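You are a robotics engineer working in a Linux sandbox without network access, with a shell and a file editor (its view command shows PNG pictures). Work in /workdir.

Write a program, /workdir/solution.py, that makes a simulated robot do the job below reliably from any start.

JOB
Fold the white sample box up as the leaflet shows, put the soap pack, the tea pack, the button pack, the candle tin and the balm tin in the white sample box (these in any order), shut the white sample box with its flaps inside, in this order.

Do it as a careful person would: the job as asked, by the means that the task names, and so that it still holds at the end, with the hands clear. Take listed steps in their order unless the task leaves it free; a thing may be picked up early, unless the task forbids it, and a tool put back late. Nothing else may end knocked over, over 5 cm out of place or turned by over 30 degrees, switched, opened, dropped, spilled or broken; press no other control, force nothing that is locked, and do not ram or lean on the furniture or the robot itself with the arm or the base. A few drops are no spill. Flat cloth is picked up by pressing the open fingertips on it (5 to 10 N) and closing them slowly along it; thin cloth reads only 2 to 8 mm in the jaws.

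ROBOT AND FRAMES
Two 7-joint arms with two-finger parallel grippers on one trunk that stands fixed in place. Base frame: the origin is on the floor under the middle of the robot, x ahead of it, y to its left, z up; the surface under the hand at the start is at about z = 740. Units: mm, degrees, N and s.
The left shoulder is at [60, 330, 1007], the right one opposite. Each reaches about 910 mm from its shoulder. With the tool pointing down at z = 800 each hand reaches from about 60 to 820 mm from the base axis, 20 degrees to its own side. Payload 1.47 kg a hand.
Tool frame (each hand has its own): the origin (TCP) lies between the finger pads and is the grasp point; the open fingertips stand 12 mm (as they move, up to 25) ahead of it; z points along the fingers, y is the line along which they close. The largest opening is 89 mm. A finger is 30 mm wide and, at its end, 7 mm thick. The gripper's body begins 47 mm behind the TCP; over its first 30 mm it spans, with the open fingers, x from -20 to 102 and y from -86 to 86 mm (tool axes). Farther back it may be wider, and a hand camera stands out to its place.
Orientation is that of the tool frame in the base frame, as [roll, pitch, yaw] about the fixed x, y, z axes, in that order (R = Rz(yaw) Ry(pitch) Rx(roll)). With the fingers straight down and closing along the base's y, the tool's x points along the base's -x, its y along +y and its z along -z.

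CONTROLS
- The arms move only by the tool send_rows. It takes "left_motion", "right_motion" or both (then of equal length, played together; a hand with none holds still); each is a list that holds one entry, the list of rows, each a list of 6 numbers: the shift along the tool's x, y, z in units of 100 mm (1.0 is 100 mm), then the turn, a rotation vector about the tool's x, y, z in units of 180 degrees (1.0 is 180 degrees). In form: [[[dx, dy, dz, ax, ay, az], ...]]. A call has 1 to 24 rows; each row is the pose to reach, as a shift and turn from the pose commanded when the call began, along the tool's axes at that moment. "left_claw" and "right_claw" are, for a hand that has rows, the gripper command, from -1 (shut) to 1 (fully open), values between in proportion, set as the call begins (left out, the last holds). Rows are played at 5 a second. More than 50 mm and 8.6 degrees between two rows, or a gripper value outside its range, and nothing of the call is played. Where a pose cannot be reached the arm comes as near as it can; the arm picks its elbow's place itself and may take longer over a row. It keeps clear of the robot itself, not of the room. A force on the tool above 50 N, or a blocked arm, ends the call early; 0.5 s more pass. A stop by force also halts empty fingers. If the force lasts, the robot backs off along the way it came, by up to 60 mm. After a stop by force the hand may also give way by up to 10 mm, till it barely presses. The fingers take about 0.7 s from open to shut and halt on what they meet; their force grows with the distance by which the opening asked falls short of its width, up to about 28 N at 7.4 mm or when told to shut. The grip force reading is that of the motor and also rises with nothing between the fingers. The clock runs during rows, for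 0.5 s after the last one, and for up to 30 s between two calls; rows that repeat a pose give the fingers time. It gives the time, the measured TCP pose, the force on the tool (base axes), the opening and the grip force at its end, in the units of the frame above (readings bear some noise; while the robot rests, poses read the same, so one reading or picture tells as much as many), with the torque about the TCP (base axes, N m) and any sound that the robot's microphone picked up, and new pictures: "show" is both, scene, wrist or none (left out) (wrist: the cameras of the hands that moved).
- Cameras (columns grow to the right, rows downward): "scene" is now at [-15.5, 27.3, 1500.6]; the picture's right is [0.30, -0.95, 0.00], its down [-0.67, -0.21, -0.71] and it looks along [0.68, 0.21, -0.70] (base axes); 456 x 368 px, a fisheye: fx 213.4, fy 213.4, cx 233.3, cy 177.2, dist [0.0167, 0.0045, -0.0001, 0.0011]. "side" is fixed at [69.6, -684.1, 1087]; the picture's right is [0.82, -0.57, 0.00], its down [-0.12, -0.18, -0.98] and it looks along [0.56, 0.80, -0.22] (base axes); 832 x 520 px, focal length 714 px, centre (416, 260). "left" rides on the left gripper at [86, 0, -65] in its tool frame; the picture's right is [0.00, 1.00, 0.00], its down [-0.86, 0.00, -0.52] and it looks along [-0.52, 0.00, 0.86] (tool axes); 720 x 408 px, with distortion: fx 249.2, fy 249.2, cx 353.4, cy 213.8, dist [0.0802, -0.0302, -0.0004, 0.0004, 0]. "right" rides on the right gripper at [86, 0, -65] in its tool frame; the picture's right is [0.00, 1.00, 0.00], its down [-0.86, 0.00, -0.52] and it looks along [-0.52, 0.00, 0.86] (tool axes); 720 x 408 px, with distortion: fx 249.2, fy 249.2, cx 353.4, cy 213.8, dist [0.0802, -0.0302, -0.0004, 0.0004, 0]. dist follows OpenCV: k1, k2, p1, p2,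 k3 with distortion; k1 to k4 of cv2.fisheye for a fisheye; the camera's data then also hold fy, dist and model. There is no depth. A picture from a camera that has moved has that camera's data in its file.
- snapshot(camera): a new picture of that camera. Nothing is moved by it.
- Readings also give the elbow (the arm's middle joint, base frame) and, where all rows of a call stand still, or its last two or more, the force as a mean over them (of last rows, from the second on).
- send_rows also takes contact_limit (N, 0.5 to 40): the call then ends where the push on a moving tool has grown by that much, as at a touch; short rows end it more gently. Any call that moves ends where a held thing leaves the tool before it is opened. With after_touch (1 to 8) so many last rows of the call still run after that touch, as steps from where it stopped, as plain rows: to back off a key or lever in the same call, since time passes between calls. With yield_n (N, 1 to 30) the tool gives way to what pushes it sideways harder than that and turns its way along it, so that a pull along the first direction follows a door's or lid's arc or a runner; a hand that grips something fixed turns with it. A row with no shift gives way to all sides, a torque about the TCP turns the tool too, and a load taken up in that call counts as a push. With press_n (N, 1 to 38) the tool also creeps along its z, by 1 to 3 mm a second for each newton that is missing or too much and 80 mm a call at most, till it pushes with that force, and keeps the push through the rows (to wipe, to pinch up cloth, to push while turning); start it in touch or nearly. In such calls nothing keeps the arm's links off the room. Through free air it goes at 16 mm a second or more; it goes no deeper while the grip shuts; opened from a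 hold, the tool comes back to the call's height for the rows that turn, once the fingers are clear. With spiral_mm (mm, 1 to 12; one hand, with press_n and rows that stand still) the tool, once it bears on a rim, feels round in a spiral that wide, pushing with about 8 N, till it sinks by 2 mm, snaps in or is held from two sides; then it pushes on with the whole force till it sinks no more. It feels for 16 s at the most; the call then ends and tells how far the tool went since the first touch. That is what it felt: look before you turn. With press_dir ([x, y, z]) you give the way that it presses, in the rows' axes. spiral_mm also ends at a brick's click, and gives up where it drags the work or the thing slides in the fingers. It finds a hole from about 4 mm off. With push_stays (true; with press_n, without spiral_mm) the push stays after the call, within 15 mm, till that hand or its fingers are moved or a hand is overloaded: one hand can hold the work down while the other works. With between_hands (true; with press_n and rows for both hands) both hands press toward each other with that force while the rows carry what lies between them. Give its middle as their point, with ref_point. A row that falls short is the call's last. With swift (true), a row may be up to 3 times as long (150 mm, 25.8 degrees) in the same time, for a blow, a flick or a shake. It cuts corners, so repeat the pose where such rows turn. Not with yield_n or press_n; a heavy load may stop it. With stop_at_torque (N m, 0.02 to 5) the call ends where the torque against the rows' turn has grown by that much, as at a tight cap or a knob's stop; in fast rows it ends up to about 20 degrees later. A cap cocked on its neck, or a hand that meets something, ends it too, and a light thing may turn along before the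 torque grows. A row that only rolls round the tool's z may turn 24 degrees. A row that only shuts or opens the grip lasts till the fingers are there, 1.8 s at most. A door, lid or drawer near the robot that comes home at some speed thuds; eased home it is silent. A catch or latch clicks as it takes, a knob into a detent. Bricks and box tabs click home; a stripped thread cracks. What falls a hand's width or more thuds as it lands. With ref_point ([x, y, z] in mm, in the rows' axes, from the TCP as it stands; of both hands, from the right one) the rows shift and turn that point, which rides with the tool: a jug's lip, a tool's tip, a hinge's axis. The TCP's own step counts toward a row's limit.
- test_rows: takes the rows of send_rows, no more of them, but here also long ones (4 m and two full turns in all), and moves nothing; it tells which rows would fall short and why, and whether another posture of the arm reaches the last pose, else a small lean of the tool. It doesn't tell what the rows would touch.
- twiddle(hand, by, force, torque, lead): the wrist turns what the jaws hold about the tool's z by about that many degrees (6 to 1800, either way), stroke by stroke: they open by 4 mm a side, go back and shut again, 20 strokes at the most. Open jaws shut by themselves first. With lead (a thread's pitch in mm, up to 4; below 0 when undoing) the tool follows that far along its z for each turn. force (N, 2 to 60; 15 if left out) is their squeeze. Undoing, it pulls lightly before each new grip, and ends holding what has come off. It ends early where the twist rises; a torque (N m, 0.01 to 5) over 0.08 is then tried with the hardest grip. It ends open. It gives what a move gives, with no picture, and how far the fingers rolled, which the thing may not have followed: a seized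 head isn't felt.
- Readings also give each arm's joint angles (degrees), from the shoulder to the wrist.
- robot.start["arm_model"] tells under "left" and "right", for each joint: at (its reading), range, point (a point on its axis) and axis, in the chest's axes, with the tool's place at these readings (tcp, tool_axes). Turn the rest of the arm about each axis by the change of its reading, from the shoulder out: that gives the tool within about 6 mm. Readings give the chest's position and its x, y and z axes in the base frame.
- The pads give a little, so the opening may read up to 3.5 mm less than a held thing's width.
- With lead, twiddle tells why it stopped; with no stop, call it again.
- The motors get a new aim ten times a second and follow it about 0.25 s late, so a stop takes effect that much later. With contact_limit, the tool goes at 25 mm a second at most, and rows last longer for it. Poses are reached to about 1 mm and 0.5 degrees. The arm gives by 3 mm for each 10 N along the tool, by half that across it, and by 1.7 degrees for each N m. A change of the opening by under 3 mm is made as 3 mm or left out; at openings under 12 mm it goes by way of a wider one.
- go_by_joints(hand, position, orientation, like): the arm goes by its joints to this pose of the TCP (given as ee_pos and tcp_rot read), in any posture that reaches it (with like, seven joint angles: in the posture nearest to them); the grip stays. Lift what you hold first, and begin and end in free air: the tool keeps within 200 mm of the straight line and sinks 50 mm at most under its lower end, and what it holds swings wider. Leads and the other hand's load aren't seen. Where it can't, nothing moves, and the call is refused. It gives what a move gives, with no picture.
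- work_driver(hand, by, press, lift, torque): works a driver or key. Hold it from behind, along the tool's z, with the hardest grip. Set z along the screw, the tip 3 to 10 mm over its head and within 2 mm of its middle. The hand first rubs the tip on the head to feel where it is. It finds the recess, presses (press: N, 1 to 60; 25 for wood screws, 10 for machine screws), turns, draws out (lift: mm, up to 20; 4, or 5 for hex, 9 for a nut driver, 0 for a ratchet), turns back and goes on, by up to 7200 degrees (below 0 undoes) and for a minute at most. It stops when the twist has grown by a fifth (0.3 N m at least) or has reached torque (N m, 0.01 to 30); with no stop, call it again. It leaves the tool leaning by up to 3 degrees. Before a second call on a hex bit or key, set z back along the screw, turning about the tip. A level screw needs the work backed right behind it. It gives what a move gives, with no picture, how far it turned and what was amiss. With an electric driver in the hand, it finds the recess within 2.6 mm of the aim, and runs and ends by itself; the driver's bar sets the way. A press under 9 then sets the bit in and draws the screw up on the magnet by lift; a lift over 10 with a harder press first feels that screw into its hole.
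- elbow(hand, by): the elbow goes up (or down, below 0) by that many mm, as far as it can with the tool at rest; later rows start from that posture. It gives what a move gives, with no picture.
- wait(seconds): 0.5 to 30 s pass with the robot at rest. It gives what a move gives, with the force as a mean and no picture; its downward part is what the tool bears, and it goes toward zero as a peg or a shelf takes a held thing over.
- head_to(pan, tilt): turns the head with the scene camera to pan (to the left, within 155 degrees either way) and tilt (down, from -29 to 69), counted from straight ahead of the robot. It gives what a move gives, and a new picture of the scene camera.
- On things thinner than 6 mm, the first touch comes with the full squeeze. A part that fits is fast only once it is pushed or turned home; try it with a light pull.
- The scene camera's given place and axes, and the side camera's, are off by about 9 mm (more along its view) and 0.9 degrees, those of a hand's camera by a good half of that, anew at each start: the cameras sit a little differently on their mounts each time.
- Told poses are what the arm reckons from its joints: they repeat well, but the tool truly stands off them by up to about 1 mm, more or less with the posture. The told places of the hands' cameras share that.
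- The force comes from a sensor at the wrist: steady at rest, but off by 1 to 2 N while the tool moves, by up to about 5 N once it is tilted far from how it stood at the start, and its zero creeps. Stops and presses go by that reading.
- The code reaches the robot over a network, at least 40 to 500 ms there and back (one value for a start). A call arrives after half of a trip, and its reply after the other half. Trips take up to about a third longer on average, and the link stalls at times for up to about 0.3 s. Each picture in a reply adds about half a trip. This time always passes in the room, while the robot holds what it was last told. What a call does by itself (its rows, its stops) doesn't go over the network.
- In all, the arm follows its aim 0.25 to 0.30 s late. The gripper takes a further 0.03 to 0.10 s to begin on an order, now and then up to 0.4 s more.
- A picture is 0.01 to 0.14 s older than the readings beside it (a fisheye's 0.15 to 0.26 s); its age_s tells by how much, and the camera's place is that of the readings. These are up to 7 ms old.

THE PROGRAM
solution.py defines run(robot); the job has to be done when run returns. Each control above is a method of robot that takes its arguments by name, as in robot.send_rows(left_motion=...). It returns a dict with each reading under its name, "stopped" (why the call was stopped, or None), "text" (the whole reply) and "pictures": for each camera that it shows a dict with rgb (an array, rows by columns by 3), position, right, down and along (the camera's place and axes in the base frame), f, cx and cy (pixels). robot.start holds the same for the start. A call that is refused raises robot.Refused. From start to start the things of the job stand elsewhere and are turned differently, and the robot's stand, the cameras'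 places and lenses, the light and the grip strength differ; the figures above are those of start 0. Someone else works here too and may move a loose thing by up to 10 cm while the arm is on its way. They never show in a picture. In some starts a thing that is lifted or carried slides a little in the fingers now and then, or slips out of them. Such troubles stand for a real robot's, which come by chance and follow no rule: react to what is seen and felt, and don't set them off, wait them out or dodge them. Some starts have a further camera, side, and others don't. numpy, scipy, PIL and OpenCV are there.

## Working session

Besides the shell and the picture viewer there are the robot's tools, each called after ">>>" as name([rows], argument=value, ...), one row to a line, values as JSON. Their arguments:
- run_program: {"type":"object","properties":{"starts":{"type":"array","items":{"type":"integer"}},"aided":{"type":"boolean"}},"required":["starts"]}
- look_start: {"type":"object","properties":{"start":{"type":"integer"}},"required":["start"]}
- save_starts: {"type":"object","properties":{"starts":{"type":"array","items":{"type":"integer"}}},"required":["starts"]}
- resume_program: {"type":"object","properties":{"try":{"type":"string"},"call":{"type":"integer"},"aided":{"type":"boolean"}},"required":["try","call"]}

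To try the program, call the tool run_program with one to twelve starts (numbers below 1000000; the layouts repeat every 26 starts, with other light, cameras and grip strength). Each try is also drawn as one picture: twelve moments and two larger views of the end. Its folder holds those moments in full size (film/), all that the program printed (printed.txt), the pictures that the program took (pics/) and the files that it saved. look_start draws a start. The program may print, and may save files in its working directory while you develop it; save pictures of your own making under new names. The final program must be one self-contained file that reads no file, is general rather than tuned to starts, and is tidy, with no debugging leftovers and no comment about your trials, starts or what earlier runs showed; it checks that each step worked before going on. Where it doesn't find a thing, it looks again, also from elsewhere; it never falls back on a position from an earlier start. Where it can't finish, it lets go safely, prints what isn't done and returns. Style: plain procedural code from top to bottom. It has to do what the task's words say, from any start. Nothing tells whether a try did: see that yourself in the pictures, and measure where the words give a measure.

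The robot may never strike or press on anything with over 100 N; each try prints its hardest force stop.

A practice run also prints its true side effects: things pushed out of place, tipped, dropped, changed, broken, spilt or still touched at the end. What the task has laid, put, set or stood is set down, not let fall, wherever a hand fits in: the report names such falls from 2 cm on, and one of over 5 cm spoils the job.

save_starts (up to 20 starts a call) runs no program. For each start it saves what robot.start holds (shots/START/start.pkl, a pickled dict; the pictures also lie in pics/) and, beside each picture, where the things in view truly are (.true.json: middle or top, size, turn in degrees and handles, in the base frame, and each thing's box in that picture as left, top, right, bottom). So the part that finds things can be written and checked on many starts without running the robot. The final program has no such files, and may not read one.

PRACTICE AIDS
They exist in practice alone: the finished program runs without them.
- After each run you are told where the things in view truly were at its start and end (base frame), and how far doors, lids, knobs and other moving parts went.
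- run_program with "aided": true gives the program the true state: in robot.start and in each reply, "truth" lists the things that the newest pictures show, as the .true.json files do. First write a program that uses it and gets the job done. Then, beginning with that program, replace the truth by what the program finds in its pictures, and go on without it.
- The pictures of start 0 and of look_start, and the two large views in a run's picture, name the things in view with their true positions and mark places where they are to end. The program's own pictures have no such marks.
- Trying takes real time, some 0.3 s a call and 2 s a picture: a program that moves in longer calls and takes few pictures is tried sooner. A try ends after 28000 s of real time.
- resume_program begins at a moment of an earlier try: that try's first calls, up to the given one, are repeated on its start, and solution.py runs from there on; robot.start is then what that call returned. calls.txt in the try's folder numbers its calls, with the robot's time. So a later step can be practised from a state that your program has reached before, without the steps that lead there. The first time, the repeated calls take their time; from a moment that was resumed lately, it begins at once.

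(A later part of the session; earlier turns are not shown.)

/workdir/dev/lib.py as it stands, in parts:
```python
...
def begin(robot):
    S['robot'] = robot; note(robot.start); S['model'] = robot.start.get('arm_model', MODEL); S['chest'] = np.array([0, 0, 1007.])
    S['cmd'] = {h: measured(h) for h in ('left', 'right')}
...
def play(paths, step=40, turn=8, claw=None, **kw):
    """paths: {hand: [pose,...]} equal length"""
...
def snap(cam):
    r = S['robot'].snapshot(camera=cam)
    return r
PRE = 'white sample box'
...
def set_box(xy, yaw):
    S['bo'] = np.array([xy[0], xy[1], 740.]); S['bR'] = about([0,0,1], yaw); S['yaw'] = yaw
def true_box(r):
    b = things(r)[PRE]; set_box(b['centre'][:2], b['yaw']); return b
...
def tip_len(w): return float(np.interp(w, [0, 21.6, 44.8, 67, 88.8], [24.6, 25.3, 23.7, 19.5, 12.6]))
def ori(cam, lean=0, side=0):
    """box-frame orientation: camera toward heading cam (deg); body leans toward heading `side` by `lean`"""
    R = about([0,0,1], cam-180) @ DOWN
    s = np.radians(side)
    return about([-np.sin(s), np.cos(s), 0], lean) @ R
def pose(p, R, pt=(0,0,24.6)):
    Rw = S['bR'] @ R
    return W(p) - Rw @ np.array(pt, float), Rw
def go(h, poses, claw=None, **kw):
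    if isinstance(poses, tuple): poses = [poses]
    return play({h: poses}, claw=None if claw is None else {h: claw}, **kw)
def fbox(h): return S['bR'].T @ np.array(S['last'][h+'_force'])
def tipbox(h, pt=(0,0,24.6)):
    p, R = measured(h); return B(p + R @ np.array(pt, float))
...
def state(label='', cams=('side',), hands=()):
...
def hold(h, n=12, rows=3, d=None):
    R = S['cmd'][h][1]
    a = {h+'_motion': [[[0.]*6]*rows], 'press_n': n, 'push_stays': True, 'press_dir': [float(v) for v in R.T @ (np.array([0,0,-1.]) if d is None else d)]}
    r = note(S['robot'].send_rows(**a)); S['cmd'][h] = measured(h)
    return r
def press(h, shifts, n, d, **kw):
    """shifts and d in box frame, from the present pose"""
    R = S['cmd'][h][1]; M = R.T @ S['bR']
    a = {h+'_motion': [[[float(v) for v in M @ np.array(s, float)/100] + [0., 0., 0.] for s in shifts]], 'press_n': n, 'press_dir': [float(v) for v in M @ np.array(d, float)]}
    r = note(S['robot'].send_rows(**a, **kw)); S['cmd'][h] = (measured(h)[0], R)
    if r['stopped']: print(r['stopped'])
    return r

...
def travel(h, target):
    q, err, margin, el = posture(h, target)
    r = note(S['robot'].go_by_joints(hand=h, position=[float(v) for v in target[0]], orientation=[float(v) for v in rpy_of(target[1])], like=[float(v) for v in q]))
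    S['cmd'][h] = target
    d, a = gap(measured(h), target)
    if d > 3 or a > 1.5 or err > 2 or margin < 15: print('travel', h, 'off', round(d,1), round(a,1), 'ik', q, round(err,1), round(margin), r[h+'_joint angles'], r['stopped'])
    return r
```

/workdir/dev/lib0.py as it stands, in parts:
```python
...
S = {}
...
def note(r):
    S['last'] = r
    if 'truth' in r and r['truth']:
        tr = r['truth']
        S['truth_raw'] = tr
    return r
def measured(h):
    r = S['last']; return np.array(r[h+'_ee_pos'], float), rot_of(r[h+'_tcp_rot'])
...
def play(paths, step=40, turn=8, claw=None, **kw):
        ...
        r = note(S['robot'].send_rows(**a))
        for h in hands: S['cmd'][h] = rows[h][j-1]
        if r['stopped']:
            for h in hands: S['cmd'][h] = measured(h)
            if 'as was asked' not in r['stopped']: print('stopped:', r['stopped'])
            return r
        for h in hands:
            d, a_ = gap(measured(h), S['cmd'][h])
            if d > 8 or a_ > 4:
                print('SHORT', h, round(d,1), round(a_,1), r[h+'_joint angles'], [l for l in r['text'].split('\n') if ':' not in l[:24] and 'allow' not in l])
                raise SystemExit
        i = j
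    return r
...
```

```bash
cd /workdir/dev && cat > e1.py <<'EOF'
def run(robot):
    begin(robot); true_box(robot.start)
    L, Rr = 'left', 'right'
    RL = ori(-45); RR = ori(270)
    travel(L, pose([40,0,120], RL)); travel(Rr, pose([-170,0,120], RR))
    play({L: [pose([40,0,8], RL)], Rr: [pose([-170,0,5], RR)]}, claw={L:-1, Rr:-1}, step=20)
    r = hold(L, 30, 10); print(tipbox(L), fbox(L))
    go(Rr, pose([-170,0,-3], RR), step=1.5, contact_limit=2)
    z0 = tipbox(Rr)[2]; print(tipbox(Rr))
    for n in (8, 12):
        go(Rr, pose([-152,0,20], RR))
        go(Rr, pose([-149,0,z0], RR), step=10)
        r = press(Rr, [(0,0,0)]*5, n, (1,0,0)); print(tipbox(Rr), fbox(Rr))
        r = press(Rr, [(53.3*(1-np.cos(t)),0,53.3*np.sin(t)*0.9) for t in np.radians(np.arange(4,33,4))], n, (1,0,0))
        T = state(n, ('right',), hands=(L, Rr))
        if T[PRE+' left side']['now'] > 15: break
    for x in (-115, -100, -88, -110, -130, -88, -75, -100, -120, -65, -90,-110):
        go(Rr, pose([x-6, 0, 35], RR), step=5)
        state(x, ('right',), hands=(Rr,))
    robot.wait(seconds=10); state('wait', ('right',))
EOF
cat lib.py e1.py > ../solution.py
```

```text
(no output)
```

>>> run_program(starts=[16], aided=true)

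```text
start 16: the program ran to its end; ended at 34 s after 18 calls; force stops 0; side effects: sample box is still touched; sample box left side is still touched; picture: runs/010_start16/film.png
truly, at the start (base frame, mm): white sample box middle [522.0, 226.0, 741.0], turned 71.0 degrees; soap pack middle [562.0, -31.0, 749.0], turned 84.0 degrees; white sample box inside top [520.0, 227.0, 743.0], turned 71.0 degrees; tea pack middle [442.0, -53.0, 749.0], turned 34.0 degrees; button pack middle [729.0, -140.0, 748.0], turned 12.0 degrees; candle tin middle [708.0, 10.0, 749.0], turned 114.0 degrees; balm tin middle [575.0, -137.0, 749.0], turned 24.0 degrees; white sample box back wall middle [425.0, 261.0, 741.0], turned to -0.0 degrees (shut 90.0, open 0.0); white sample box lid middle [332.0, 293.0, 741.0], turned to 0.0 degrees (shut 90.0, open 0.0); white sample box left back ear middle [388.0, 154.0, 741.0], turned to 0.0 degrees (shut 90.0, open 0.0); white sample box left lid wing middle [295.0, 198.0, 741.0], turned to 0.0 degrees (shut 90.0, open 0.0); white sample box right back ear middle [463.0, 367.0, 741.0], turned to 0.0 degrees (shut 90.0, open 0.0); white sample box right lid wing middle [363.0, 391.0, 741.0], turned to 0.0 degrees (shut 90.0, open 0.0); white sample box left front ear middle [581.0, 86.0, 741.0], turned to -0.0 degrees (shut 90.0, open 0.0); white sample box left side middle [484.0, 120.0, 741.0], turned to -0.0 degrees (shut 90.0, open 0.0); white sample box lid flap middle [244.0, 324.0, 741.0], turned to 0.0 degrees (shut 90.0, open 0.0)
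truly, at the end (base frame, mm): white sample box middle [527.0, 228.0, 741.0], turned 71.0 degrees; soap pack middle [562.0, -31.0, 749.0], turned 84.0 degrees; white sample box inside top [526.0, 229.0, 743.0], turned 71.0 degrees; tea pack middle [442.0, -53.0, 749.0], turned 34.0 degrees; button pack middle [729.0, -140.0, 748.0], turned 12.0 degrees; candle tin middle [708.0, 10.0, 749.0], turned 114.0 degrees; balm tin middle [575.0, -137.0, 749.0], turned 24.0 degrees; white sample box left side middle [497.0, 142.0, 768.0], turned to 78.9 degrees (shut 90.0, open 0.0); white sample box right side middle [565.0, 335.0, 741.0], turned to 0.1 degrees (shut 90.0, open 0.0); white sample box left back ear middle [400.0, 176.0, 767.0], turned to 0.1 degrees (shut 90.0, open 0.0); white sample box front wall middle [625.0, 194.0, 742.0], turned to 0.0 degrees (shut 90.0, open 0.0); white sample box back wall middle [430.0, 263.0, 741.0], turned to 0.1 degrees (shut 90.0, open 0.0); white sample box left front ear middle [594.0, 108.0, 768.0], turned to 0.0 degrees (shut 90.0, open 0.0); white sample box right front ear middle [662.0, 301.0, 742.0], turned to 0.0 degrees (shut 90.0, open 0.0); white sample box right back ear middle [468.0, 369.0, 741.0], turned to 0.1 degrees (shut 90.0, open 0.0); white sample box wall top middle [653.0, 184.0, 742.0], turned to -0.0 degrees (shut 90.0, open 0.0)
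truly, parts that move: white sample box back wall turns from 90 (shut) to 0 (open) degrees: -0 at the start, -0 to 0.1 on the way, 0.1 at the end; white sample box lid turns from 90 (shut) to 0 (open) degrees: 0 at the start, 0 to 0 on the way, 0 at the end; white sample box left back ear turns from 90 (shut) to 0 (open) degrees: 0 at the start, 0 to 0.1 on the way, 0.1 at the end; white sample box left lid wing turns from 90 (shut) to 0 (open) degrees: 0 at the start, 0 to 0 on the way, 0 at the end; white sample box right back ear turns from 90 (shut) to 0 (open) degrees: 0 at the start, 0 to 0.1 on the way, 0.1 at the end; white sample box right lid wing turns from 90 (shut) to 0 (open) degrees: 0 at the start, 0 to 0 on the way, 0 at the end; white sample box left front ear turns from 90 (shut) to 0 (open) degrees: -0 at the start, -0 to -0 on the way, 0 at the end; white sample box left side turns from 90 (shut) to 0 (open) degrees: -0 at the start, -0 to 78.9 on the way, 78.9 at the end
[40.7 -2.3  1.9] [-1.3 10.3 29.8]
[-170.2   -0.     0.2]
[-137.4   -0.3    2.6] [-2.5 -0.5  4.6]
8 |  | box [ 1. -2.  1.] 0 tilt 0 ?IW,LID,LW,RW,FL l [40.9 -2.9  1.9] F[-1.3  9.2 29.3] r [-105.6   -0.1   25.2] F[ 0.2 -0.  -0.1]
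[-143.4    0.4   -0.1] [-11.   1.   7.]
12 | LS=24 | box [ 4. -4.  1.] 0 tilt 0 ?IW,LID,LW,RW,FL l [43.4 -5.2  2.1] F[ 1.9  5.2 28.5] r [-136.5   -1.3   20.6] F[-11.8  -0.2   1. ]
-115 | LS=54 | box [ 4. -4.  1.] 0 tilt 0 ?IW,LID,LW,RW,FL r [-118.6   -1.5   42. ] F[-10.7  -1.4   8.6]
SHORT right 17.9 0.6 [37.2, 41.5, 12.9, 84.2, -10.2, 55.1, 72.2] ['left_still pressing with: 30']
```

```bash
cd /workdir/dev && cat > e1.py <<'EOF'
def run(robot):
    begin(robot); true_box(robot.start)
    L, Rr = 'left', 'right'
    RL = ori(-45); RR = ori(270, 4, 180)
    travel(L, pose([55,0,120], RL)); travel(Rr, pose([-170,0,120], RR))
    w = 60; sgn = np.sign((RR.T @ [-1,0,0])[1]); pt = (0, sgn*w/2, tip_len(w))
    play({L: [pose([55,0,8], RL)], Rr: [pose([-148,0,12], RR, pt)]}, claw={L:-1, Rr:w/44.4-1}, step=20)
    r = hold(L, 30, 10); print(tipbox(L), fbox(L), r['right_gripper_width'])
    go(Rr, pose([-148,0,-3], RR, pt), step=1.5, contact_limit=2)
    z0 = tipbox(Rr, pt)[2]; print(tipbox(Rr, pt))
    go(Rr, pose([-142,0,z0], RR, pt), step=10)
    n = 7
    r = press(Rr, [(0,0,0)]*5, n, (1,0,0)); print(tipbox(Rr, pt), fbox(Rr))
    r = press(Rr, [(53.3*(1-np.cos(t)),0,53.3*np.sin(t)*0.95) for t in np.radians(np.arange(4,33,4))], n, (1,0,0))
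    T = state(n, ('right',), hands=(L, Rr)); print(tipbox(Rr, pt))
    true_box(snap('right'))
    def at(a, back=0):
        t = np.radians(a); return pose([-86.5-53.3*np.cos(t)-back, 0, 53.3*np.sin(t)-10], RR, pt)
    p = tipbox(Rr, pt); go(Rr, pose(p+[-10,0,-12], RR, pt), step=3); state('rel', ('right',), hands=(Rr,))
    last = 20
    for a in (45, 60, 90, 105, 120):
        go(Rr, [at(b) for b in np.arange(last, a+1, 5)]); state(a, ('right',), hands=(Rr,))
        go(Rr, [at(b) for b in np.arange(a, a-16, -5)]); state('  -15', ('right',), hands=(Rr,))
        go(Rr, [at(b, 3) for b in np.arange(a-15, a-36, -5)]); state('  -35', ('right',), hands=(Rr,))
        last = a-35
    robot.wait(seconds=20); state('wait', ('right',))
EOF
cat lib.py e1.py > ../solution.py
```

```text
(no output)
```

>>> run_program(starts=[16], aided=true)

```text
start 16: the program ran to its end; ended at 55 s after 37 calls; force stops 0; side effects: sample box is still touched; picture: runs/011_start16/film.png
truly, at the start (base frame, mm): white sample box middle [522.0, 226.0, 741.0], turned 71.0 degrees; soap pack middle [562.0, -31.0, 749.0], turned 84.0 degrees; white sample box inside top [520.0, 227.0, 743.0], turned 71.0 degrees; tea pack middle [442.0, -53.0, 749.0], turned 34.0 degrees; button pack middle [729.0, -140.0, 748.0], turned 12.0 degrees; candle tin middle [708.0, 10.0, 749.0], turned 114.0 degrees; balm tin middle [575.0, -137.0, 749.0], turned 24.0 degrees; white sample box back wall middle [425.0, 261.0, 741.0], turned to -0.0 degrees (shut 90.0, open 0.0); white sample box lid middle [332.0, 293.0, 741.0], turned to 0.0 degrees (shut 90.0, open 0.0); white sample box left back ear middle [388.0, 154.0, 741.0], turned to 0.0 degrees (shut 90.0, open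 0.0); white sample box left lid wing middle [295.0, 198.0, 741.0], turned to 0.0 degrees (shut 90.0, open 0.0); white sample box right back ear middle [463.0, 367.0, 741.0], turned to 0.0 degrees (shut 90.0, open 0.0); white sample box right lid wing middle [363.0, 391.0, 741.0], turned to 0.0 degrees (shut 90.0, open 0.0); white sample box left front ear middle [581.0, 86.0, 741.0], turned to -0.0 degrees (shut 90.0, open 0.0); white sample box left side middle [484.0, 120.0, 741.0], turned to -0.0 degrees (shut 90.0, open 0.0); white sample box lid flap middle [244.0, 324.0, 741.0], turned to 0.0 degrees (shut 90.0, open 0.0)
truly, at the end (base frame, mm): white sample box middle [533.0, 231.0, 741.0], turned 71.0 degrees; soap pack middle [562.0, -31.0, 749.0], turned 84.0 degrees; white sample box inside top [531.0, 232.0, 743.0], turned 71.0 degrees; tea pack middle [442.0, -53.0, 749.0], turned 34.0 degrees; button pack middle [729.0, -140.0, 748.0], turned 12.0 degrees; candle tin middle [708.0, 10.0, 749.0], turned 114.0 degrees; balm tin middle [575.0, -137.0, 749.0], turned 24.0 degrees; white sample box right side middle [570.0, 338.0, 741.0], turned to 0.1 degrees (shut 90.0, open 0.0); white sample box left side middle [496.0, 124.0, 742.0], turned to 0.1 degrees (shut 90.0, open 0.0); white sample box front wall middle [630.0, 198.0, 742.0], turned to 0.0 degrees (shut 90.0, open 0.0); white sample box right front ear middle [666.0, 305.0, 742.0], turned to 0.0 degrees (shut 90.0, open 0.0); white sample box back wall middle [435.0, 265.0, 742.0], turned to 0.1 degrees (shut 90.0, open 0.0); white sample box right back ear middle [473.0, 372.0, 742.0], turned to 0.2 degrees (shut 90.0, open 0.0); white sample box left back ear middle [399.0, 158.0, 742.0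], turned to 0.0 degrees (shut 90.0, open 0.0); white sample box left front ear middle [593.0, 91.0, 742.0], turned to 0.0 degrees (shut 90.0, open 0.0); white sample box wall top middle [659.0, 188.0, 742.0], turned to -0.0 degrees (shut 90.0, open 0.0)
truly, parts that move: white sample box back wall turns from 90 (shut) to 0 (open) degrees: -0 at the start, -0 to 0.1 on the way, 0.1 at the end; white sample box lid turns from 90 (shut) to 0 (open) degrees: 0 at the start, 0 to 0 on the way, 0 at the end; white sample box left back ear turns from 90 (shut) to 0 (open) degrees: 0 at the start, 0 to 0.1 on the way, 0 at the end; white sample box left lid wing turns from 90 (shut) to 0 (open) degrees: 0 at the start, 0 to 0 on the way, 0 at the end; white sample box right back ear turns from 90 (shut) to 0 (open) degrees: 0 at the start, 0 to 0.2 on the way, 0.2 at the end; white sample box right lid wing turns from 90 (shut) to 0 (open) degrees: 0 at the start, 0 to 0 on the way, 0 at the end; white sample box left front ear turns from 90 (shut) to 0 (open) degrees: -0 at the start, -0 to -0 on the way, 0 at the end; white sample box left side turns from 90 (shut) to 0 (open) degrees: -0 at the start, -0 to 0.1 on the way, 0.1 at the end
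[55.7 -2.4  1.9] [-2.1 10.9 29.7] 60.0
[-148.3    0.9    0.8]
[-136.8   -1.2    0.4] [-6.3  0.8  2.7]
7 |  | box [ 2. -5.  1.] 0 tilt 0 ?IW,LID,LW,RW,FL l [56.8 -4.5  1.9] F[-0.7  7.8 29.4] r [-91.   -0.6  25.4] F[-0.1 -0.   0.1]
[-121.2   -0.5   27. ]
rel |  | box [0. 0. 1.] 0 tilt 0 ?IW,LID,LW,RW,FL r [-102.6    4.1   13.6] F[0.3 0.  0.2]
45 |  | box [0. 0. 1.] 0 tilt 0 ?IW,LID,LW,RW,FL r [-94.    0.6  26.4] F[ 0.1 -0.3 -0.3]
  -15 |  | box [0. 0. 1.] 0 tilt 0 ?IW,LID,LW,RW,FL r [-102.5    0.1   15.2] F[ 0.1 -0.3  0. ]
  -35 |  | box [0. 0. 1.] 0 tilt 0 ?IW,LID,LW,RW,FL r [-111.3   -0.2   -0.9] F[0.2 0.4 1.4]
60 |  | box [0. 0. 1.] 0 tilt 0 ?IW,LID,LW,RW,FL r [-82.9   0.6  34.7] F[ 0.3 -0.2 -0.4]
  -15 |  | box [0. 0. 1.] 0 tilt 0 ?IW,LID,LW,RW,FL r [-93.7   0.4  26.7] F[ 0.2 -0.   0.1]
  -35 |  | box [0. 0. 1.] 0 tilt 0 ?IW,LID,LW,RW,FL r [-108.1   -0.3   11.6] F[ 0.1 -0.2  0.1]
90 |  | box [0. 0. 1.] 0 tilt 0 ?IW,LID,LW,RW,FL r [-56.   -0.7  42.6] F[-1.8 -0.2  0.4]
  -15 |  | box [0. 0. 1.] 0 tilt 0 ?IW,LID,LW,RW,FL r [-70.    0.2  40.3] F[ 0.  -0.6 -0.4]
  -35 |  | box [0. 0. 1.] 0 tilt 0 ?IW,LID,LW,RW,FL r [-89.2  -0.1  32.7] F[-0.   0.1 -0.5]
105 |  | box [ 3. -2.  1.] 0 tilt 0 ?IW,LID,LW,RW,FL r [-46.   -2.9  42. ] F[-17.4   2.1   6.1]
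  -15 |  | box [ 3. -2.  1.] 0 tilt 0 ?IW,LID,LW,RW,FL r [-56.1  -0.8  42.6] F[-0.3 -0.   0.2]
  -35 |  | box [ 3. -2.  1.] 0 tilt 0 ?IW,LID,LW,RW,FL r [-77.1  -0.2  39.7] F[ 0.1 -0.2  0. ]
SHORT right 11.1 3.3 [39.5, 49.5, 12.5, 73.8, -9.3, 50.7, 71.5] ['left_still pressing with: 30', 'right hand out of reach, approached as far as the arm can: row 11 (row 11: the arm would meet the other arm; short by 5.0 mm and 0.0 degrees)']
```

```bash
cd /workdir/dev && cat >> lib0.py <<'EOF'
def hold2(h, n=25):
    R = S['cmd'][h][1]; dn = [float(v) for v in R.T @ np.array([0,0,-1.])]
    shift = np.zeros(3); last = None
    for f, k in ((n*0.3, 5), (n*0.65, 3), (n, 3), (n, 2)):
        rows = [[float(v) for v in R.T @ shift*min(1, (i+1)/2)/100] + [0.]*3 for i in range(k)]
        r = note(S['robot'].send_rows(**{h+'_motion': [rows]}, press_n=f, push_stays=True, press_dir=dn))
        F = np.array(r[h+'_force']); print('  hold', shift, F, tipbox(h))
        shift = np.r_[F[:2], 0]/4.0
    S['cmd'][h] = (measured(h)[0], R)
    return r
EOF
cat lib0.py kin.py > lib.py; cat > e1.py <<'EOF'
def run(robot):
    begin(robot); true_box(robot.start)
    L, Rr = 'left', 'right'
    RL = ori(-45); pto = (0,0,12.6)
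    travel(L, pose([0,0,60], RL, pto))
    go(L, pose([0,0,6], RL, pto), step=20)
    r = press(L, [(0,0,0)]*6, 10, (0,0,-1)); print(fbox(L))
    R = S['cmd'][L][1]; M = R.T @ S['bR']
    rows = [[float(v) for v in M @ np.array([0,-20.,0])*i/10/100] + [0, 0, -19*i/10/180] for i in range(1, 11)]
    r = note(robot.send_rows(left_motion=[rows], press_n=10)); S['cmd'][L] = measured(L); print(fbox(L), r['left_torque'])
    go(L, pose([0,0,80], RL, pto))
    state('turned', ('left',)); true_box(snap('left'))
    RL = ori(-45); RR = ori(180, 0)
    travel(Rr, pose([-170,0,120], RR))
    play({L: [pose([55,0,40], RL)], Rr: [pose([-170,0,40], RR)]}, claw={L:-1, Rr:-1}, step=20)
    play({L: [pose([55,0,6], RL)], Rr: [pose([-170,0,5], RR)]}, step=20)
    hold2(L, 30)
    go(Rr, pose([-170,0,-3], RR), step=1.5, contact_limit=2)
    z0 = tipbox(Rr)[2]; print(tipbox(Rr))
    pt = (-15,0,24.6)
    go(Rr, pose([-143,0,z0+1], RR, pt), step=10)
    n = 10
    r = press(Rr, [(0,0,-2.5)]*5, n, (1,0,0)); print(tipbox(Rr, pt), fbox(Rr))
    note(robot.wait(seconds=0.5)); print(tipbox(Rr, pt), fbox(Rr), fbox(L))
    r = press(Rr, [(0,0,0)]*2+[(53.3*(1-np.cos(t)),0,1.5+53.3*np.sin(t)*0.95) for t in np.radians(np.arange(4,33,4))], n, (1,0,0))
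    T = state(n, ('right',), hands=(L, Rr)); print(tipbox(Rr, pt))
    true_box(snap('right'))
    def at(a, back=0):
        t = np.radians(a); return pose([-86.5-53.3*np.cos(t)-back, 0, max(2, 53.3*np.sin(t)-10)], RR, pt)
    p = tipbox(Rr, pt); go(Rr, pose(p+[-12,0,-8], RR, pt), step=3); state('rel', ('right',), hands=(Rr,))
    last = 20
    for a in (45, 60, 90, 105, 115):
        go(Rr, [at(b) for b in np.arange(last, a+1, 5)]); state(a, ('right',), hands=(Rr,))
        go(Rr, [at(b) for b in np.arange(a, a-11, -5)]); state('  -10', ('right',), hands=(Rr,))
        go(Rr, [at(b, 3) for b in np.arange(a-10, a-36, -5)]); state('  -35', ('right',), hands=(Rr,))
        last = a-35
    robot.wait(seconds=20); state('wait', ('right',))
EOF
cat lib.py e1.py > ../solution.py
```

```text
(no output)
```

>>> run_program(starts=[16], aided=true)

```text
start 16: the program ran to its end; ended at 93 s after 55 calls; force stops 0; side effects: sample box is still touched; picture: runs/012_start16/film.png
truly, at the start (base frame, mm): white sample box middle [522.0, 226.0, 741.0], turned 71.0 degrees; soap pack middle [562.0, -31.0, 749.0], turned 84.0 degrees; white sample box inside top [520.0, 227.0, 743.0], turned 71.0 degrees; tea pack middle [442.0, -53.0, 749.0], turned 34.0 degrees; button pack middle [729.0, -140.0, 748.0], turned 12.0 degrees; candle tin middle [708.0, 10.0, 749.0], turned 114.0 degrees; balm tin middle [575.0, -137.0, 749.0], turned 24.0 degrees; white sample box back wall middle [425.0, 261.0, 741.0], turned to -0.0 degrees (shut 90.0, open 0.0); white sample box lid middle [332.0, 293.0, 741.0], turned to 0.0 degrees (shut 90.0, open 0.0); white sample box left back ear middle [388.0, 154.0, 741.0], turned to 0.0 degrees (shut 90.0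, open 0.0); white sample box left lid wing middle [295.0, 198.0, 741.0], turned to 0.0 degrees (shut 90.0, open 0.0); white sample box right back ear middle [463.0, 367.0, 741.0], turned to 0.0 degrees (shut 90.0, open 0.0); white sample box right lid wing middle [363.0, 391.0, 741.0], turned to 0.0 degrees (shut 90.0, open 0.0); white sample box left front ear middle [581.0, 86.0, 741.0], turned to -0.0 degrees (shut 90.0, open 0.0); white sample box left side middle [484.0, 120.0, 741.0], turned to -0.0 degrees (shut 90.0, open 0.0); white sample box lid flap middle [244.0, 324.0, 741.0], turned to 0.0 degrees (shut 90.0, open 0.0)
truly, at the end (base frame, mm): white sample box middle [532.0, 220.0, 741.0], turned 73.0 degrees; soap pack middle [562.0, -31.0, 749.0], turned 84.0 degrees; white sample box inside top [530.0, 221.0, 743.0], turned 73.0 degrees; tea pack middle [442.0, -53.0, 749.0], turned 34.0 degrees; button pack middle [729.0, -140.0, 748.0], turned 12.0 degrees; candle tin middle [708.0, 10.0, 749.0], turned 114.0 degrees; balm tin middle [575.0, -137.0, 749.0], turned 24.0 degrees; white sample box left side middle [499.0, 112.0, 744.0], turned to 5.7 degrees (shut 90.0, open 0.0); white sample box right side middle [564.0, 329.0, 742.0], turned to 0.1 degrees (shut 90.0, open 0.0); white sample box front wall middle [631.0, 190.0, 742.0], turned to 0.0 degrees (shut 90.0, open 0.0); white sample box back wall middle [433.0, 250.0, 741.0], turned to 0.1 degrees (shut 90.0, open 0.0); white sample box left back ear middle [401.0, 142.0, 744.0], turned to 0.1 degrees (shut 90.0, open 0.0); white sample box right front ear middle [662.0, 299.0, 742.0], turned to 0.0 degrees (shut 90.0, open 0.0); white sample box left front ear middle [597.0, 83.0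, 744.0], turned to 0.0 degrees (shut 90.0, open 0.0); white sample box right back ear middle [466.0, 358.0, 742.0], turned to 0.1 degrees (shut 90.0, open 0.0); white sample box wall top middle [659.0, 182.0, 742.0], turned to -0.0 degrees (shut 90.0, open 0.0)
truly, parts that move: white sample box back wall turns from 90 (shut) to 0 (open) degrees: -0 at the start, -0 to 0.1 on the way, 0.1 at the end; white sample box lid turns from 90 (shut) to 0 (open) degrees: 0 at the start, 0 to 0 on the way, 0 at the end; white sample box left back ear turns from 90 (shut) to 0 (open) degrees: 0 at the start, 0 to 0.1 on the way, 0.1 at the end; white sample box left lid wing turns from 90 (shut) to 0 (open) degrees: 0 at the start, 0 to 0 on the way, 0 at the end; white sample box right back ear turns from 90 (shut) to 0 (open) degrees: 0 at the start, 0 to 0.1 on the way, 0.1 at the end; white sample box right lid wing turns from 90 (shut) to 0 (open) degrees: 0 at the start, 0 to 0 on the way, 0 at the end; white sample box left front ear turns from 90 (shut) to 0 (open) degrees: -0 at the start, -0 to -0 on the way, 0 at the end; white sample box left side turns from 90 (shut) to 0 (open) degrees: -0 at the start, -0 to 5.7 on the way, 5.7 at the end
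[-0.8  3.1  9.8]
[ 0.8  3.6 10.3] [0.22, 0.15, -0.13]
turned |  | box [ -3. -10.   1.] 2 tilt 0 ?IW,LID,LW,RW,FL 
  hold [0. 0. 0.] [-2.6  1.   8.6] [53.4 -0.3  2.5]
  hold [-0.7  0.2  0. ] [-7.7  0.7 20.3] [53.5 -0.4  2.2]
  hold [-1.9  0.2  0. ] [-9.2  1.5 28.7] [53.5 -0.7  2.1]
  hold [-2.3  0.4  0. ] [-4.7  0.2 27.9] [53.5 -0.7  2.2]
[-170.4    0.7   -0.1]
[-139.2   -0.6   -0.4] [-9.6  2.5  6.6]
[-139.1   -0.6   -0.4] [-9.2  2.5  6.3] [-0.3  4.3 29. ]
10 | LS=3 | box [ 0. -1.  1.] 0 tilt 0 ?IW,LID,LW,RW,FL l [54.9 -1.3  2.2] F[ 0.3  3.9 28.5] r [-141.7   -0.2   25.5] F[ 0.  -0.1 -0.1]
[-126.7   -0.1   25.5]
rel | LS=3 | box [0. 0. 1.] 0 tilt 0 ?IW,LID,LW,RW,FL r [-153.8    0.8   18.7] F[-0.1 -0.1 -0.3]
45 | LS=3 | box [0. 0. 1.] 0 tilt 0 ?IW,LID,LW,RW,FL r [-139.1   -0.    28.3] F[ 0.3 -0.3 -0.4]
  -10 | LS=3 | box [0. 0. 1.] 0 tilt 0 ?IW,LID,LW,RW,FL r [-145.4    0.1   21.6] F[ 0.3 -0.2  0.2]
  -35 | LS=3 | box [0. 0. 1.] 0 tilt 0 ?IW,LID,LW,RW,FL r [-156.8    0.2    2.9] F[ 0.2 -0.4  0. ]
60 | LS=6 | box [0. 0. 1.] 0 tilt 0 ?IW,LID,LW,RW,FL r [-128.3    0.    36.8] F[-0.3 -0.2 -0.2]
  -10 | LS=6 | box [0. 0. 1.] 0 tilt 0 ?IW,LID,LW,RW,FL r [-135.7    0.1   32.2] F[ 0.3 -0.1 -0.2]
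  -35 | LS=6 | box [0. 0. 1.] 0 tilt 0 ?IW,LID,LW,RW,FL r [-152.1   -0.2   13. ] F[ 0.2 -0.7  0. ]
90 | LS=6 | box [0. 0. 1.] 0 tilt 0 ?IW,LID,LW,RW,FL r [-101.2   -0.3   44.4] F[ 0.1 -0.4 -0.1]
  -10 | LS=6 | box [0. 0. 1.] 0 tilt 0 ?IW,LID,LW,RW,FL r [-110.2    0.4   43.7] F[ 0.2 -0.2 -0.2]
  -35 | LS=6 | box [ 0. -1.  1.] 0 tilt 0 ?IW,LID,LW,RW,FL r [-134.6   -0.2   35.2] F[0.1 0.  0.4]
105 | LS=6 | box [ 0. -1.  1.] 0 tilt 0 ?IW,LID,LW,RW,FL r [-87.4   0.2  43. ] F[ 0.2 -0.2  0.2]
  -10 | LS=6 | box [ 0. -1.  1.] 0 tilt 0 ?IW,LID,LW,RW,FL r [-96.6  -0.1  44.1] F[ 0.2 -0.   0.3]
  -35 | LS=6 | box [ 0. -1.  1.] 0 tilt 0 ?IW,LID,LW,RW,FL r [-122.8   -0.2   41.6] F[ 0.5 -0.2  0.3]
115 | LS=6 | box [ 0. -1.  1.] 0 tilt 0 ?IW,LID,LW,RW,FL r [-79.    0.2  38.9] F[ 0.1 -0.2  0. ]
  -10 | LS=6 | box [ 0. -1.  1.] 0 tilt 0 ?IW,LID,LW,RW,FL r [-87.1  -0.1  42.7] F[-0.1 -0.3  0. ]
  -35 | LS=6 | box [ 0. -1.  1.] 0 tilt 0 ?IW,LID,LW,RW,FL r [-113.9   -0.1   43.4] F[-0.  -0.5  0.1]
wait | LS=6 | box [ 0. -1.  1.] 0 tilt 0 ?IW,LID,LW,RW,FL
```

```bash
cd /workdir/dev && cat > e1.py <<'EOF'
def run(robot):
    begin(robot); true_box(robot.start)
    L, Rr = 'left', 'right'
    bo, bR = S['bo'], S['bR']; set_box([450,-330], 0)
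    travel(Rr, pose([0,0,60], ori(0)))
    for side, lean in ((0,0),(90,4),(90,10),(90,20),(90,35),(90,50),(180,4),(180,10),(180,20),(180,35),(180,50)):
        R = ori(0, lean, side); pt = (0,0,24.6)
        go(Rr, pose([0,0,25], R), claw=-1)
        h = (6 if side == 90 else 15)*np.sin(np.radians(lean))
        go(Rr, pose([0,0,h+3], R))
        r = press(Rr, [(0,0,0)]*7, 3, (0,0,-1))
        print(side, lean, round(tipbox(Rr)[2], 2), 'sharp', round(h, 2), fbox(Rr))
        go(Rr, pose([0,0,25], R))
    go(Rr, pose([0,0,120], ori(0)))
    S['bo'], S['bR'], S['yaw'] = bo, bR, 71
    RL = ori(-45); RR = ori(270, 0)
    travel(L, pose([55,0,60], RL))
    travel(Rr, pose([-170,0,120], RR))
    play({L: [pose([55,0,40], RL)], Rr: [pose([-170,0,40], RR)]}, claw={L:-1, Rr:-1}, step=20)
    play({L: [pose([55,0,6], RL)], Rr: [pose([-150,0,4], RR)]}, step=20)
    hold2(L, 32)
    r = press(Rr, [(0,0,0)]*6, 5, (0,0,-1)); print(tipbox(Rr), fbox(Rr))
    n = 12
    r = press(Rr, [(0,0,0)]*6, n, (1,0,0)); print(tipbox(Rr), fbox(Rr))
    r = press(Rr, [(53.3*(1-np.cos(t)),0,1.5+53.3*np.sin(t)*0.95) for t in np.radians(np.arange(4,33,4))], n, (1,0,0))
    T = state(n, ('right',), hands=(L, Rr))
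    true_box(snap('right'))
    RR2 = ori(270, 25, 180); pt = (0, -6*np.sign((RR.T @ [-1,0,0])[1]), 24.6)
    def at(a, back=0):
        t = np.radians(a); return pose([-86.5-44*np.cos(t)-(1.3+back)*np.sin(t), 0, 1.3+44*np.sin(t)-(1.3+back)*np.cos(t)], RR2, pt)
    p = tipbox(Rr); go(Rr, pose(p+[-12,0,-8], RR), step=3); state('rel', ('right',), hands=(Rr,))
    go(Rr, pose([-150,0,6], RR2, pt)); go(Rr, pose([-135,0,6], RR2, pt), step=3); state('under', ('right',), hands=(Rr,))
    last = 15
    for a in (45, 60, 90, 105, 115):
        go(Rr, [at(b) for b in np.arange(last, a+1, 5)]); state(a, ('right',), hands=(Rr,))
        go(Rr, [at(b) for b in np.arange(a, a-11, -5)]); state('  -10', ('right',), hands=(Rr,))
        go(Rr, [at(b) for b in np.arange(a-10, a-36, -5)]); state('  -35', ('right',), hands=(Rr,))
        last = a-35
    robot.wait(seconds=20); state('wait', ('right',))
EOF
cat lib.py e1.py > ../solution.py
```

```text
(no output)
```

>>> run_program(starts=[16], aided=true)

```text
start 16: the program ran to its end; ended at 84 s after 60 calls; force stops 0; side effects: sample box is still touched; picture: runs/013_start16/film.png
truly, at the start (base frame, mm): white sample box middle [522.0, 226.0, 741.0], turned 71.0 degrees; soap pack middle [562.0, -31.0, 749.0], turned 84.0 degrees; white sample box inside top [520.0, 227.0, 743.0], turned 71.0 degrees; tea pack middle [442.0, -53.0, 749.0], turned 34.0 degrees; button pack middle [729.0, -140.0, 748.0], turned 12.0 degrees; candle tin middle [708.0, 10.0, 749.0], turned 114.0 degrees; balm tin middle [575.0, -137.0, 749.0], turned 24.0 degrees; white sample box back wall middle [425.0, 261.0, 741.0], turned to -0.0 degrees (shut 90.0, open 0.0); white sample box lid middle [332.0, 293.0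, 741.0], turned to 0.0 degrees (shut 90.0, open 0.0); white sample box left back ear middle [388.0, 154.0, 741.0], turned to 0.0 degrees (shut 90.0, open 0.0); white sample box left lid wing middle [295.0, 198.0, 741.0], turned to 0.0 degrees (shut 90.0, open 0.0); white sample box right back ear middle [463.0, 367.0, 741.0], turned to 0.0 degrees (shut 90.0, open 0.0); white sample box right lid wing middle [363.0, 391.0, 741.0], turned to 0.0 degrees (shut 90.0, open 0.0); white sample box left front ear middle [581.0, 86.0, 741.0], turned to -0.0 degrees (shut 90.0, open 0.0); white sample box left side middle [484.0, 120.0, 741.0], turned to -0.0 degrees (shut 90.0, open 0.0); white sample box lid flap middle [244.0, 324.0, 741.0], turned to 0.0 degrees (shut 90.0, open 0.0)
truly, at the end (base frame, mm): white sample box middle [524.0, 227.0, 741.0], turned 71.0 degrees; soap pack middle [562.0, -31.0, 749.0], turned 84.0 degrees; white sample box inside top [522.0, 228.0, 743.0], turned 71.0 degrees; tea pack middle [442.0, -53.0, 749.0], turned 34.0 degrees; button pack middle [729.0, -140.0, 748.0], turned 12.0 degrees; candle tin middle [708.0, 10.0, 749.0], turned 114.0 degrees; balm tin middle [575.0, -137.0, 749.0], turned 24.0 degrees; white sample box left side middle [487.0, 121.0, 745.0], turned to 7.1 degrees (shut 90.0, open 0.0); white sample box right side middle [561.0, 334.0, 741.0], turned to 0.1 degrees (shut 90.0, open 0.0); white sample box left back ear middle [390.0, 155.0, 745.0], turned to 0.1 degrees (shut 90.0, open 0.0); white sample box left front ear middle [583.0, 87.0, 745.0], turned to 0.0 degrees (shut 90.0, open 0.0); white sample box front wall middle [621.0, 193.0, 742.0], turned to 0.0 degrees (shut 90.0, open 0.0); white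 sample box back wall middle [427.0, 262.0, 741.0], turned to 0.1 degrees (shut 90.0, open 0.0); white sample box right front ear middle [658.0, 300.0, 742.0], turned to 0.0 degrees (shut 90.0, open 0.0); white sample box right back ear middle [465.0, 368.0, 741.0], turned to 0.1 degrees (shut 90.0, open 0.0); white sample box wall top middle [650.0, 183.0, 742.0], turned to -0.0 degrees (shut 90.0, open 0.0)
truly, parts that move: white sample box back wall turns from 90 (shut) to 0 (open) degrees: -0 at the start, -0 to 0.1 on the way, 0.1 at the end; white sample box lid turns from 90 (shut) to 0 (open) degrees: 0 at the start, 0 to 0 on the way, 0 at the end; white sample box left back ear turns from 90 (shut) to 0 (open) degrees: 0 at the start, 0 to 0.1 on the way, 0.1 at the end; white sample box left lid wing turns from 90 (shut) to 0 (open) degrees: 0 at the start, 0 to 0 on the way, 0 at the end; white sample box right back ear turns from 90 (shut) to 0 (open) degrees: 0 at the start, 0 to 0.1 on the way, 0.1 at the end; white sample box right lid wing turns from 90 (shut) to 0 (open) degrees: 0 at the start, 0 to 0 on the way, 0 at the end; white sample box left front ear turns from 90 (shut) to 0 (open) degrees: -0 at the start, -0 to -0 on the way, 0 at the end; white sample box left side turns from 90 (shut) to 0 (open) degrees: -0 at the start, -0 to 24.1 on the way, 7.1 at the end
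0 0 -0.1 sharp 0.0 [-1.4  0.4  2.9]
90 4 0.16 sharp 0.42 [-0.9 -0.1  2.6]
90 10 0.56 sharp 1.04 [-0.9 -0.3  3.1]
90 20 1.3 sharp 2.05 [-1.  -0.2  3.2]
90 35 2.47 sharp 3.44 [-1.3  0.   3.4]
90 50 4.85 sharp 4.6 [-0.9 -0.2  3.3]
180 4 0.96 sharp 1.05 [-0.5  0.2  2.8]
180 10 2.25 sharp 2.6 [-0.6 -0.1  2.6]
180 20 4.87 sharp 5.13 [-0.7  0.1  2.8]
180 35 8.42 sharp 8.6 [-1.3 -0.3  3.4]
180 50 11.29 sharp 11.49 [-0.9  0.2  3. ]
  hold [0. 0. 0.] [-2.6  0.2  9.6] [55.  -0.8  2.4]
  hold [-0.7  0.1  0. ] [-8.6  0.9 22. ] [55.  -0.8  2.2]
  hold [-2.1  0.2  0. ] [-10.3   1.5  32.4] [55.  -1.1  2.1]
  hold [-2.6  0.4  0. ] [-5.   0.4 29.2] [55.  -1.1  2.2]
[-150.1    0.4   -0.1] [-1.8  0.3  5. ]
[-144.2   -0.4    0. ] [-11.5   1.1   9.9]
12 | LS=24 | box [ 2. -2.  1.] 0 tilt 0 ?IW,LID,LW,RW,FL l [56.5 -1.7  2.3] F[ 0.7  4.6 30. ] r [-137.9   -1.3   21.1] F[-11.9  -0.6   1.2]
SHORT right 8.4 0.2 [33.9, 37.1, 13.3, 97.8, -10.9, 46.3, 71.3] ['left_still pressing with: 32']
```

```bash
cd /workdir/dev && python3 - <<'EOF'
s=open('lib0.py').read()
s=s.replace("""            if d > 8 or a_ > 4:
""","""            if 'out of reach' not in r['text'] and d > 1.3 and np.linalg.norm(r[h+'_force']) < 1.2: S['cmd'][h] = (measured(h)[0], S['cmd'][h][1])
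            if 'out of reach' in r['text'] and (d > 3 or a_ > 2):
""")
open('lib0.py','w').write(s)
EOF
cat lib0.py kin.py > lib.py; cat > e1.py <<'EOF'
def run(robot):
    begin(robot); true_box(robot.start)
    L, Rr = 'left', 'right'
    bo, bR = S['bo'], S['bR']; data = []
    for xy, R in (([400,-330], ori(0)), ([700,-330], ori(90)), ([560,-250], ori(45, 30, 270))):
        set_box(xy, 0)
        travel(Rr, pose([0,0,60], R))
        go(Rr, pose([0,0,12], R), claw=-1)
        for p in ([0,0,3],[0,0,-3],[0,0,-7],[-4,0,-7],[-7,0,-7],[-4,3,-7],[-4,-3,-7],[-3,0,-3]):
            r = go(Rr, [pose(p, R)]*3, step=3)
            data.append((S['cmd'][Rr], measured(Rr), r['right_force'], r['right_torque'], r['right_joint angles']))
        go(Rr, pose([0,0,60], R))
    pickle.dump(data, open('comp.pkl', 'wb'))
    go(Rr, pose([0,0,150], R))
    S['bo'], S['bR'], S['yaw'] = bo, bR, 71
    RL = ori(-45); RR = ori(180, 0); pt = (-15,0,24.6)
    travel(L, pose([65,0,60], RL))
    travel(Rr, pose([-170,0,120], RR))
    play({L: [pose([65,0,40], RL)], Rr: [pose([-170,0,40], RR)]}, claw={L:-1, Rr:-1}, step=20)
    play({L: [pose([65,0,6], RL)], Rr: [pose([-144,0,4], RR, pt)]}, step=20)
    hold2(L, 32)
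    r = press(Rr, [(0,0,0)]*6, 3, (0,0,-1)); print(tipbox(Rr, pt), fbox(Rr))
    n = 14
    r = press(Rr, [(0,0,0)]*6, n, (1,0,0)); print(tipbox(Rr, pt), fbox(Rr))
    r = press(Rr, [(53.3*(1-np.cos(t)),0,2+53.3*np.sin(t)) for t in np.radians(np.arange(4,53,4))], n, (1,0,0))
    T = state(n, ('right',), hands=(L, Rr))
    true_box(snap('right'))
    p = tipbox(Rr, pt); go(Rr, pose(p+[-22,0,-20], RR, pt), step=3); state('rel', ('right',), hands=(Rr,))
    def at(a):
        t = np.radians(a); z = min(40, 53.3*np.sin(t)-12)
        return pose([-86.5-53.3*np.cos(t)-1.3 if a < 90 else -88-(z-1.3)/np.tan(t), 0, z], RR, pt)
    last = 35
    for a in (70, 90, 105, 115, 125):
        go(Rr, [at(b) for b in np.arange(last, a+1, 5)]); state(a, ('right',), hands=(Rr,))
        go(Rr, [at(b) for b in np.arange(a, a-11, -5)]); state('  -10', ('right',), hands=(Rr,))
        go(Rr, [at(b) for b in np.arange(a-10, a-41, -5)]); state('  -40', ('right',), hands=(Rr,))
        last = a-40
    robot.wait(seconds=20); state('wait', ('right',))
EOF
cat lib.py e1.py > ../solution.py
```

```text
(no output)
```

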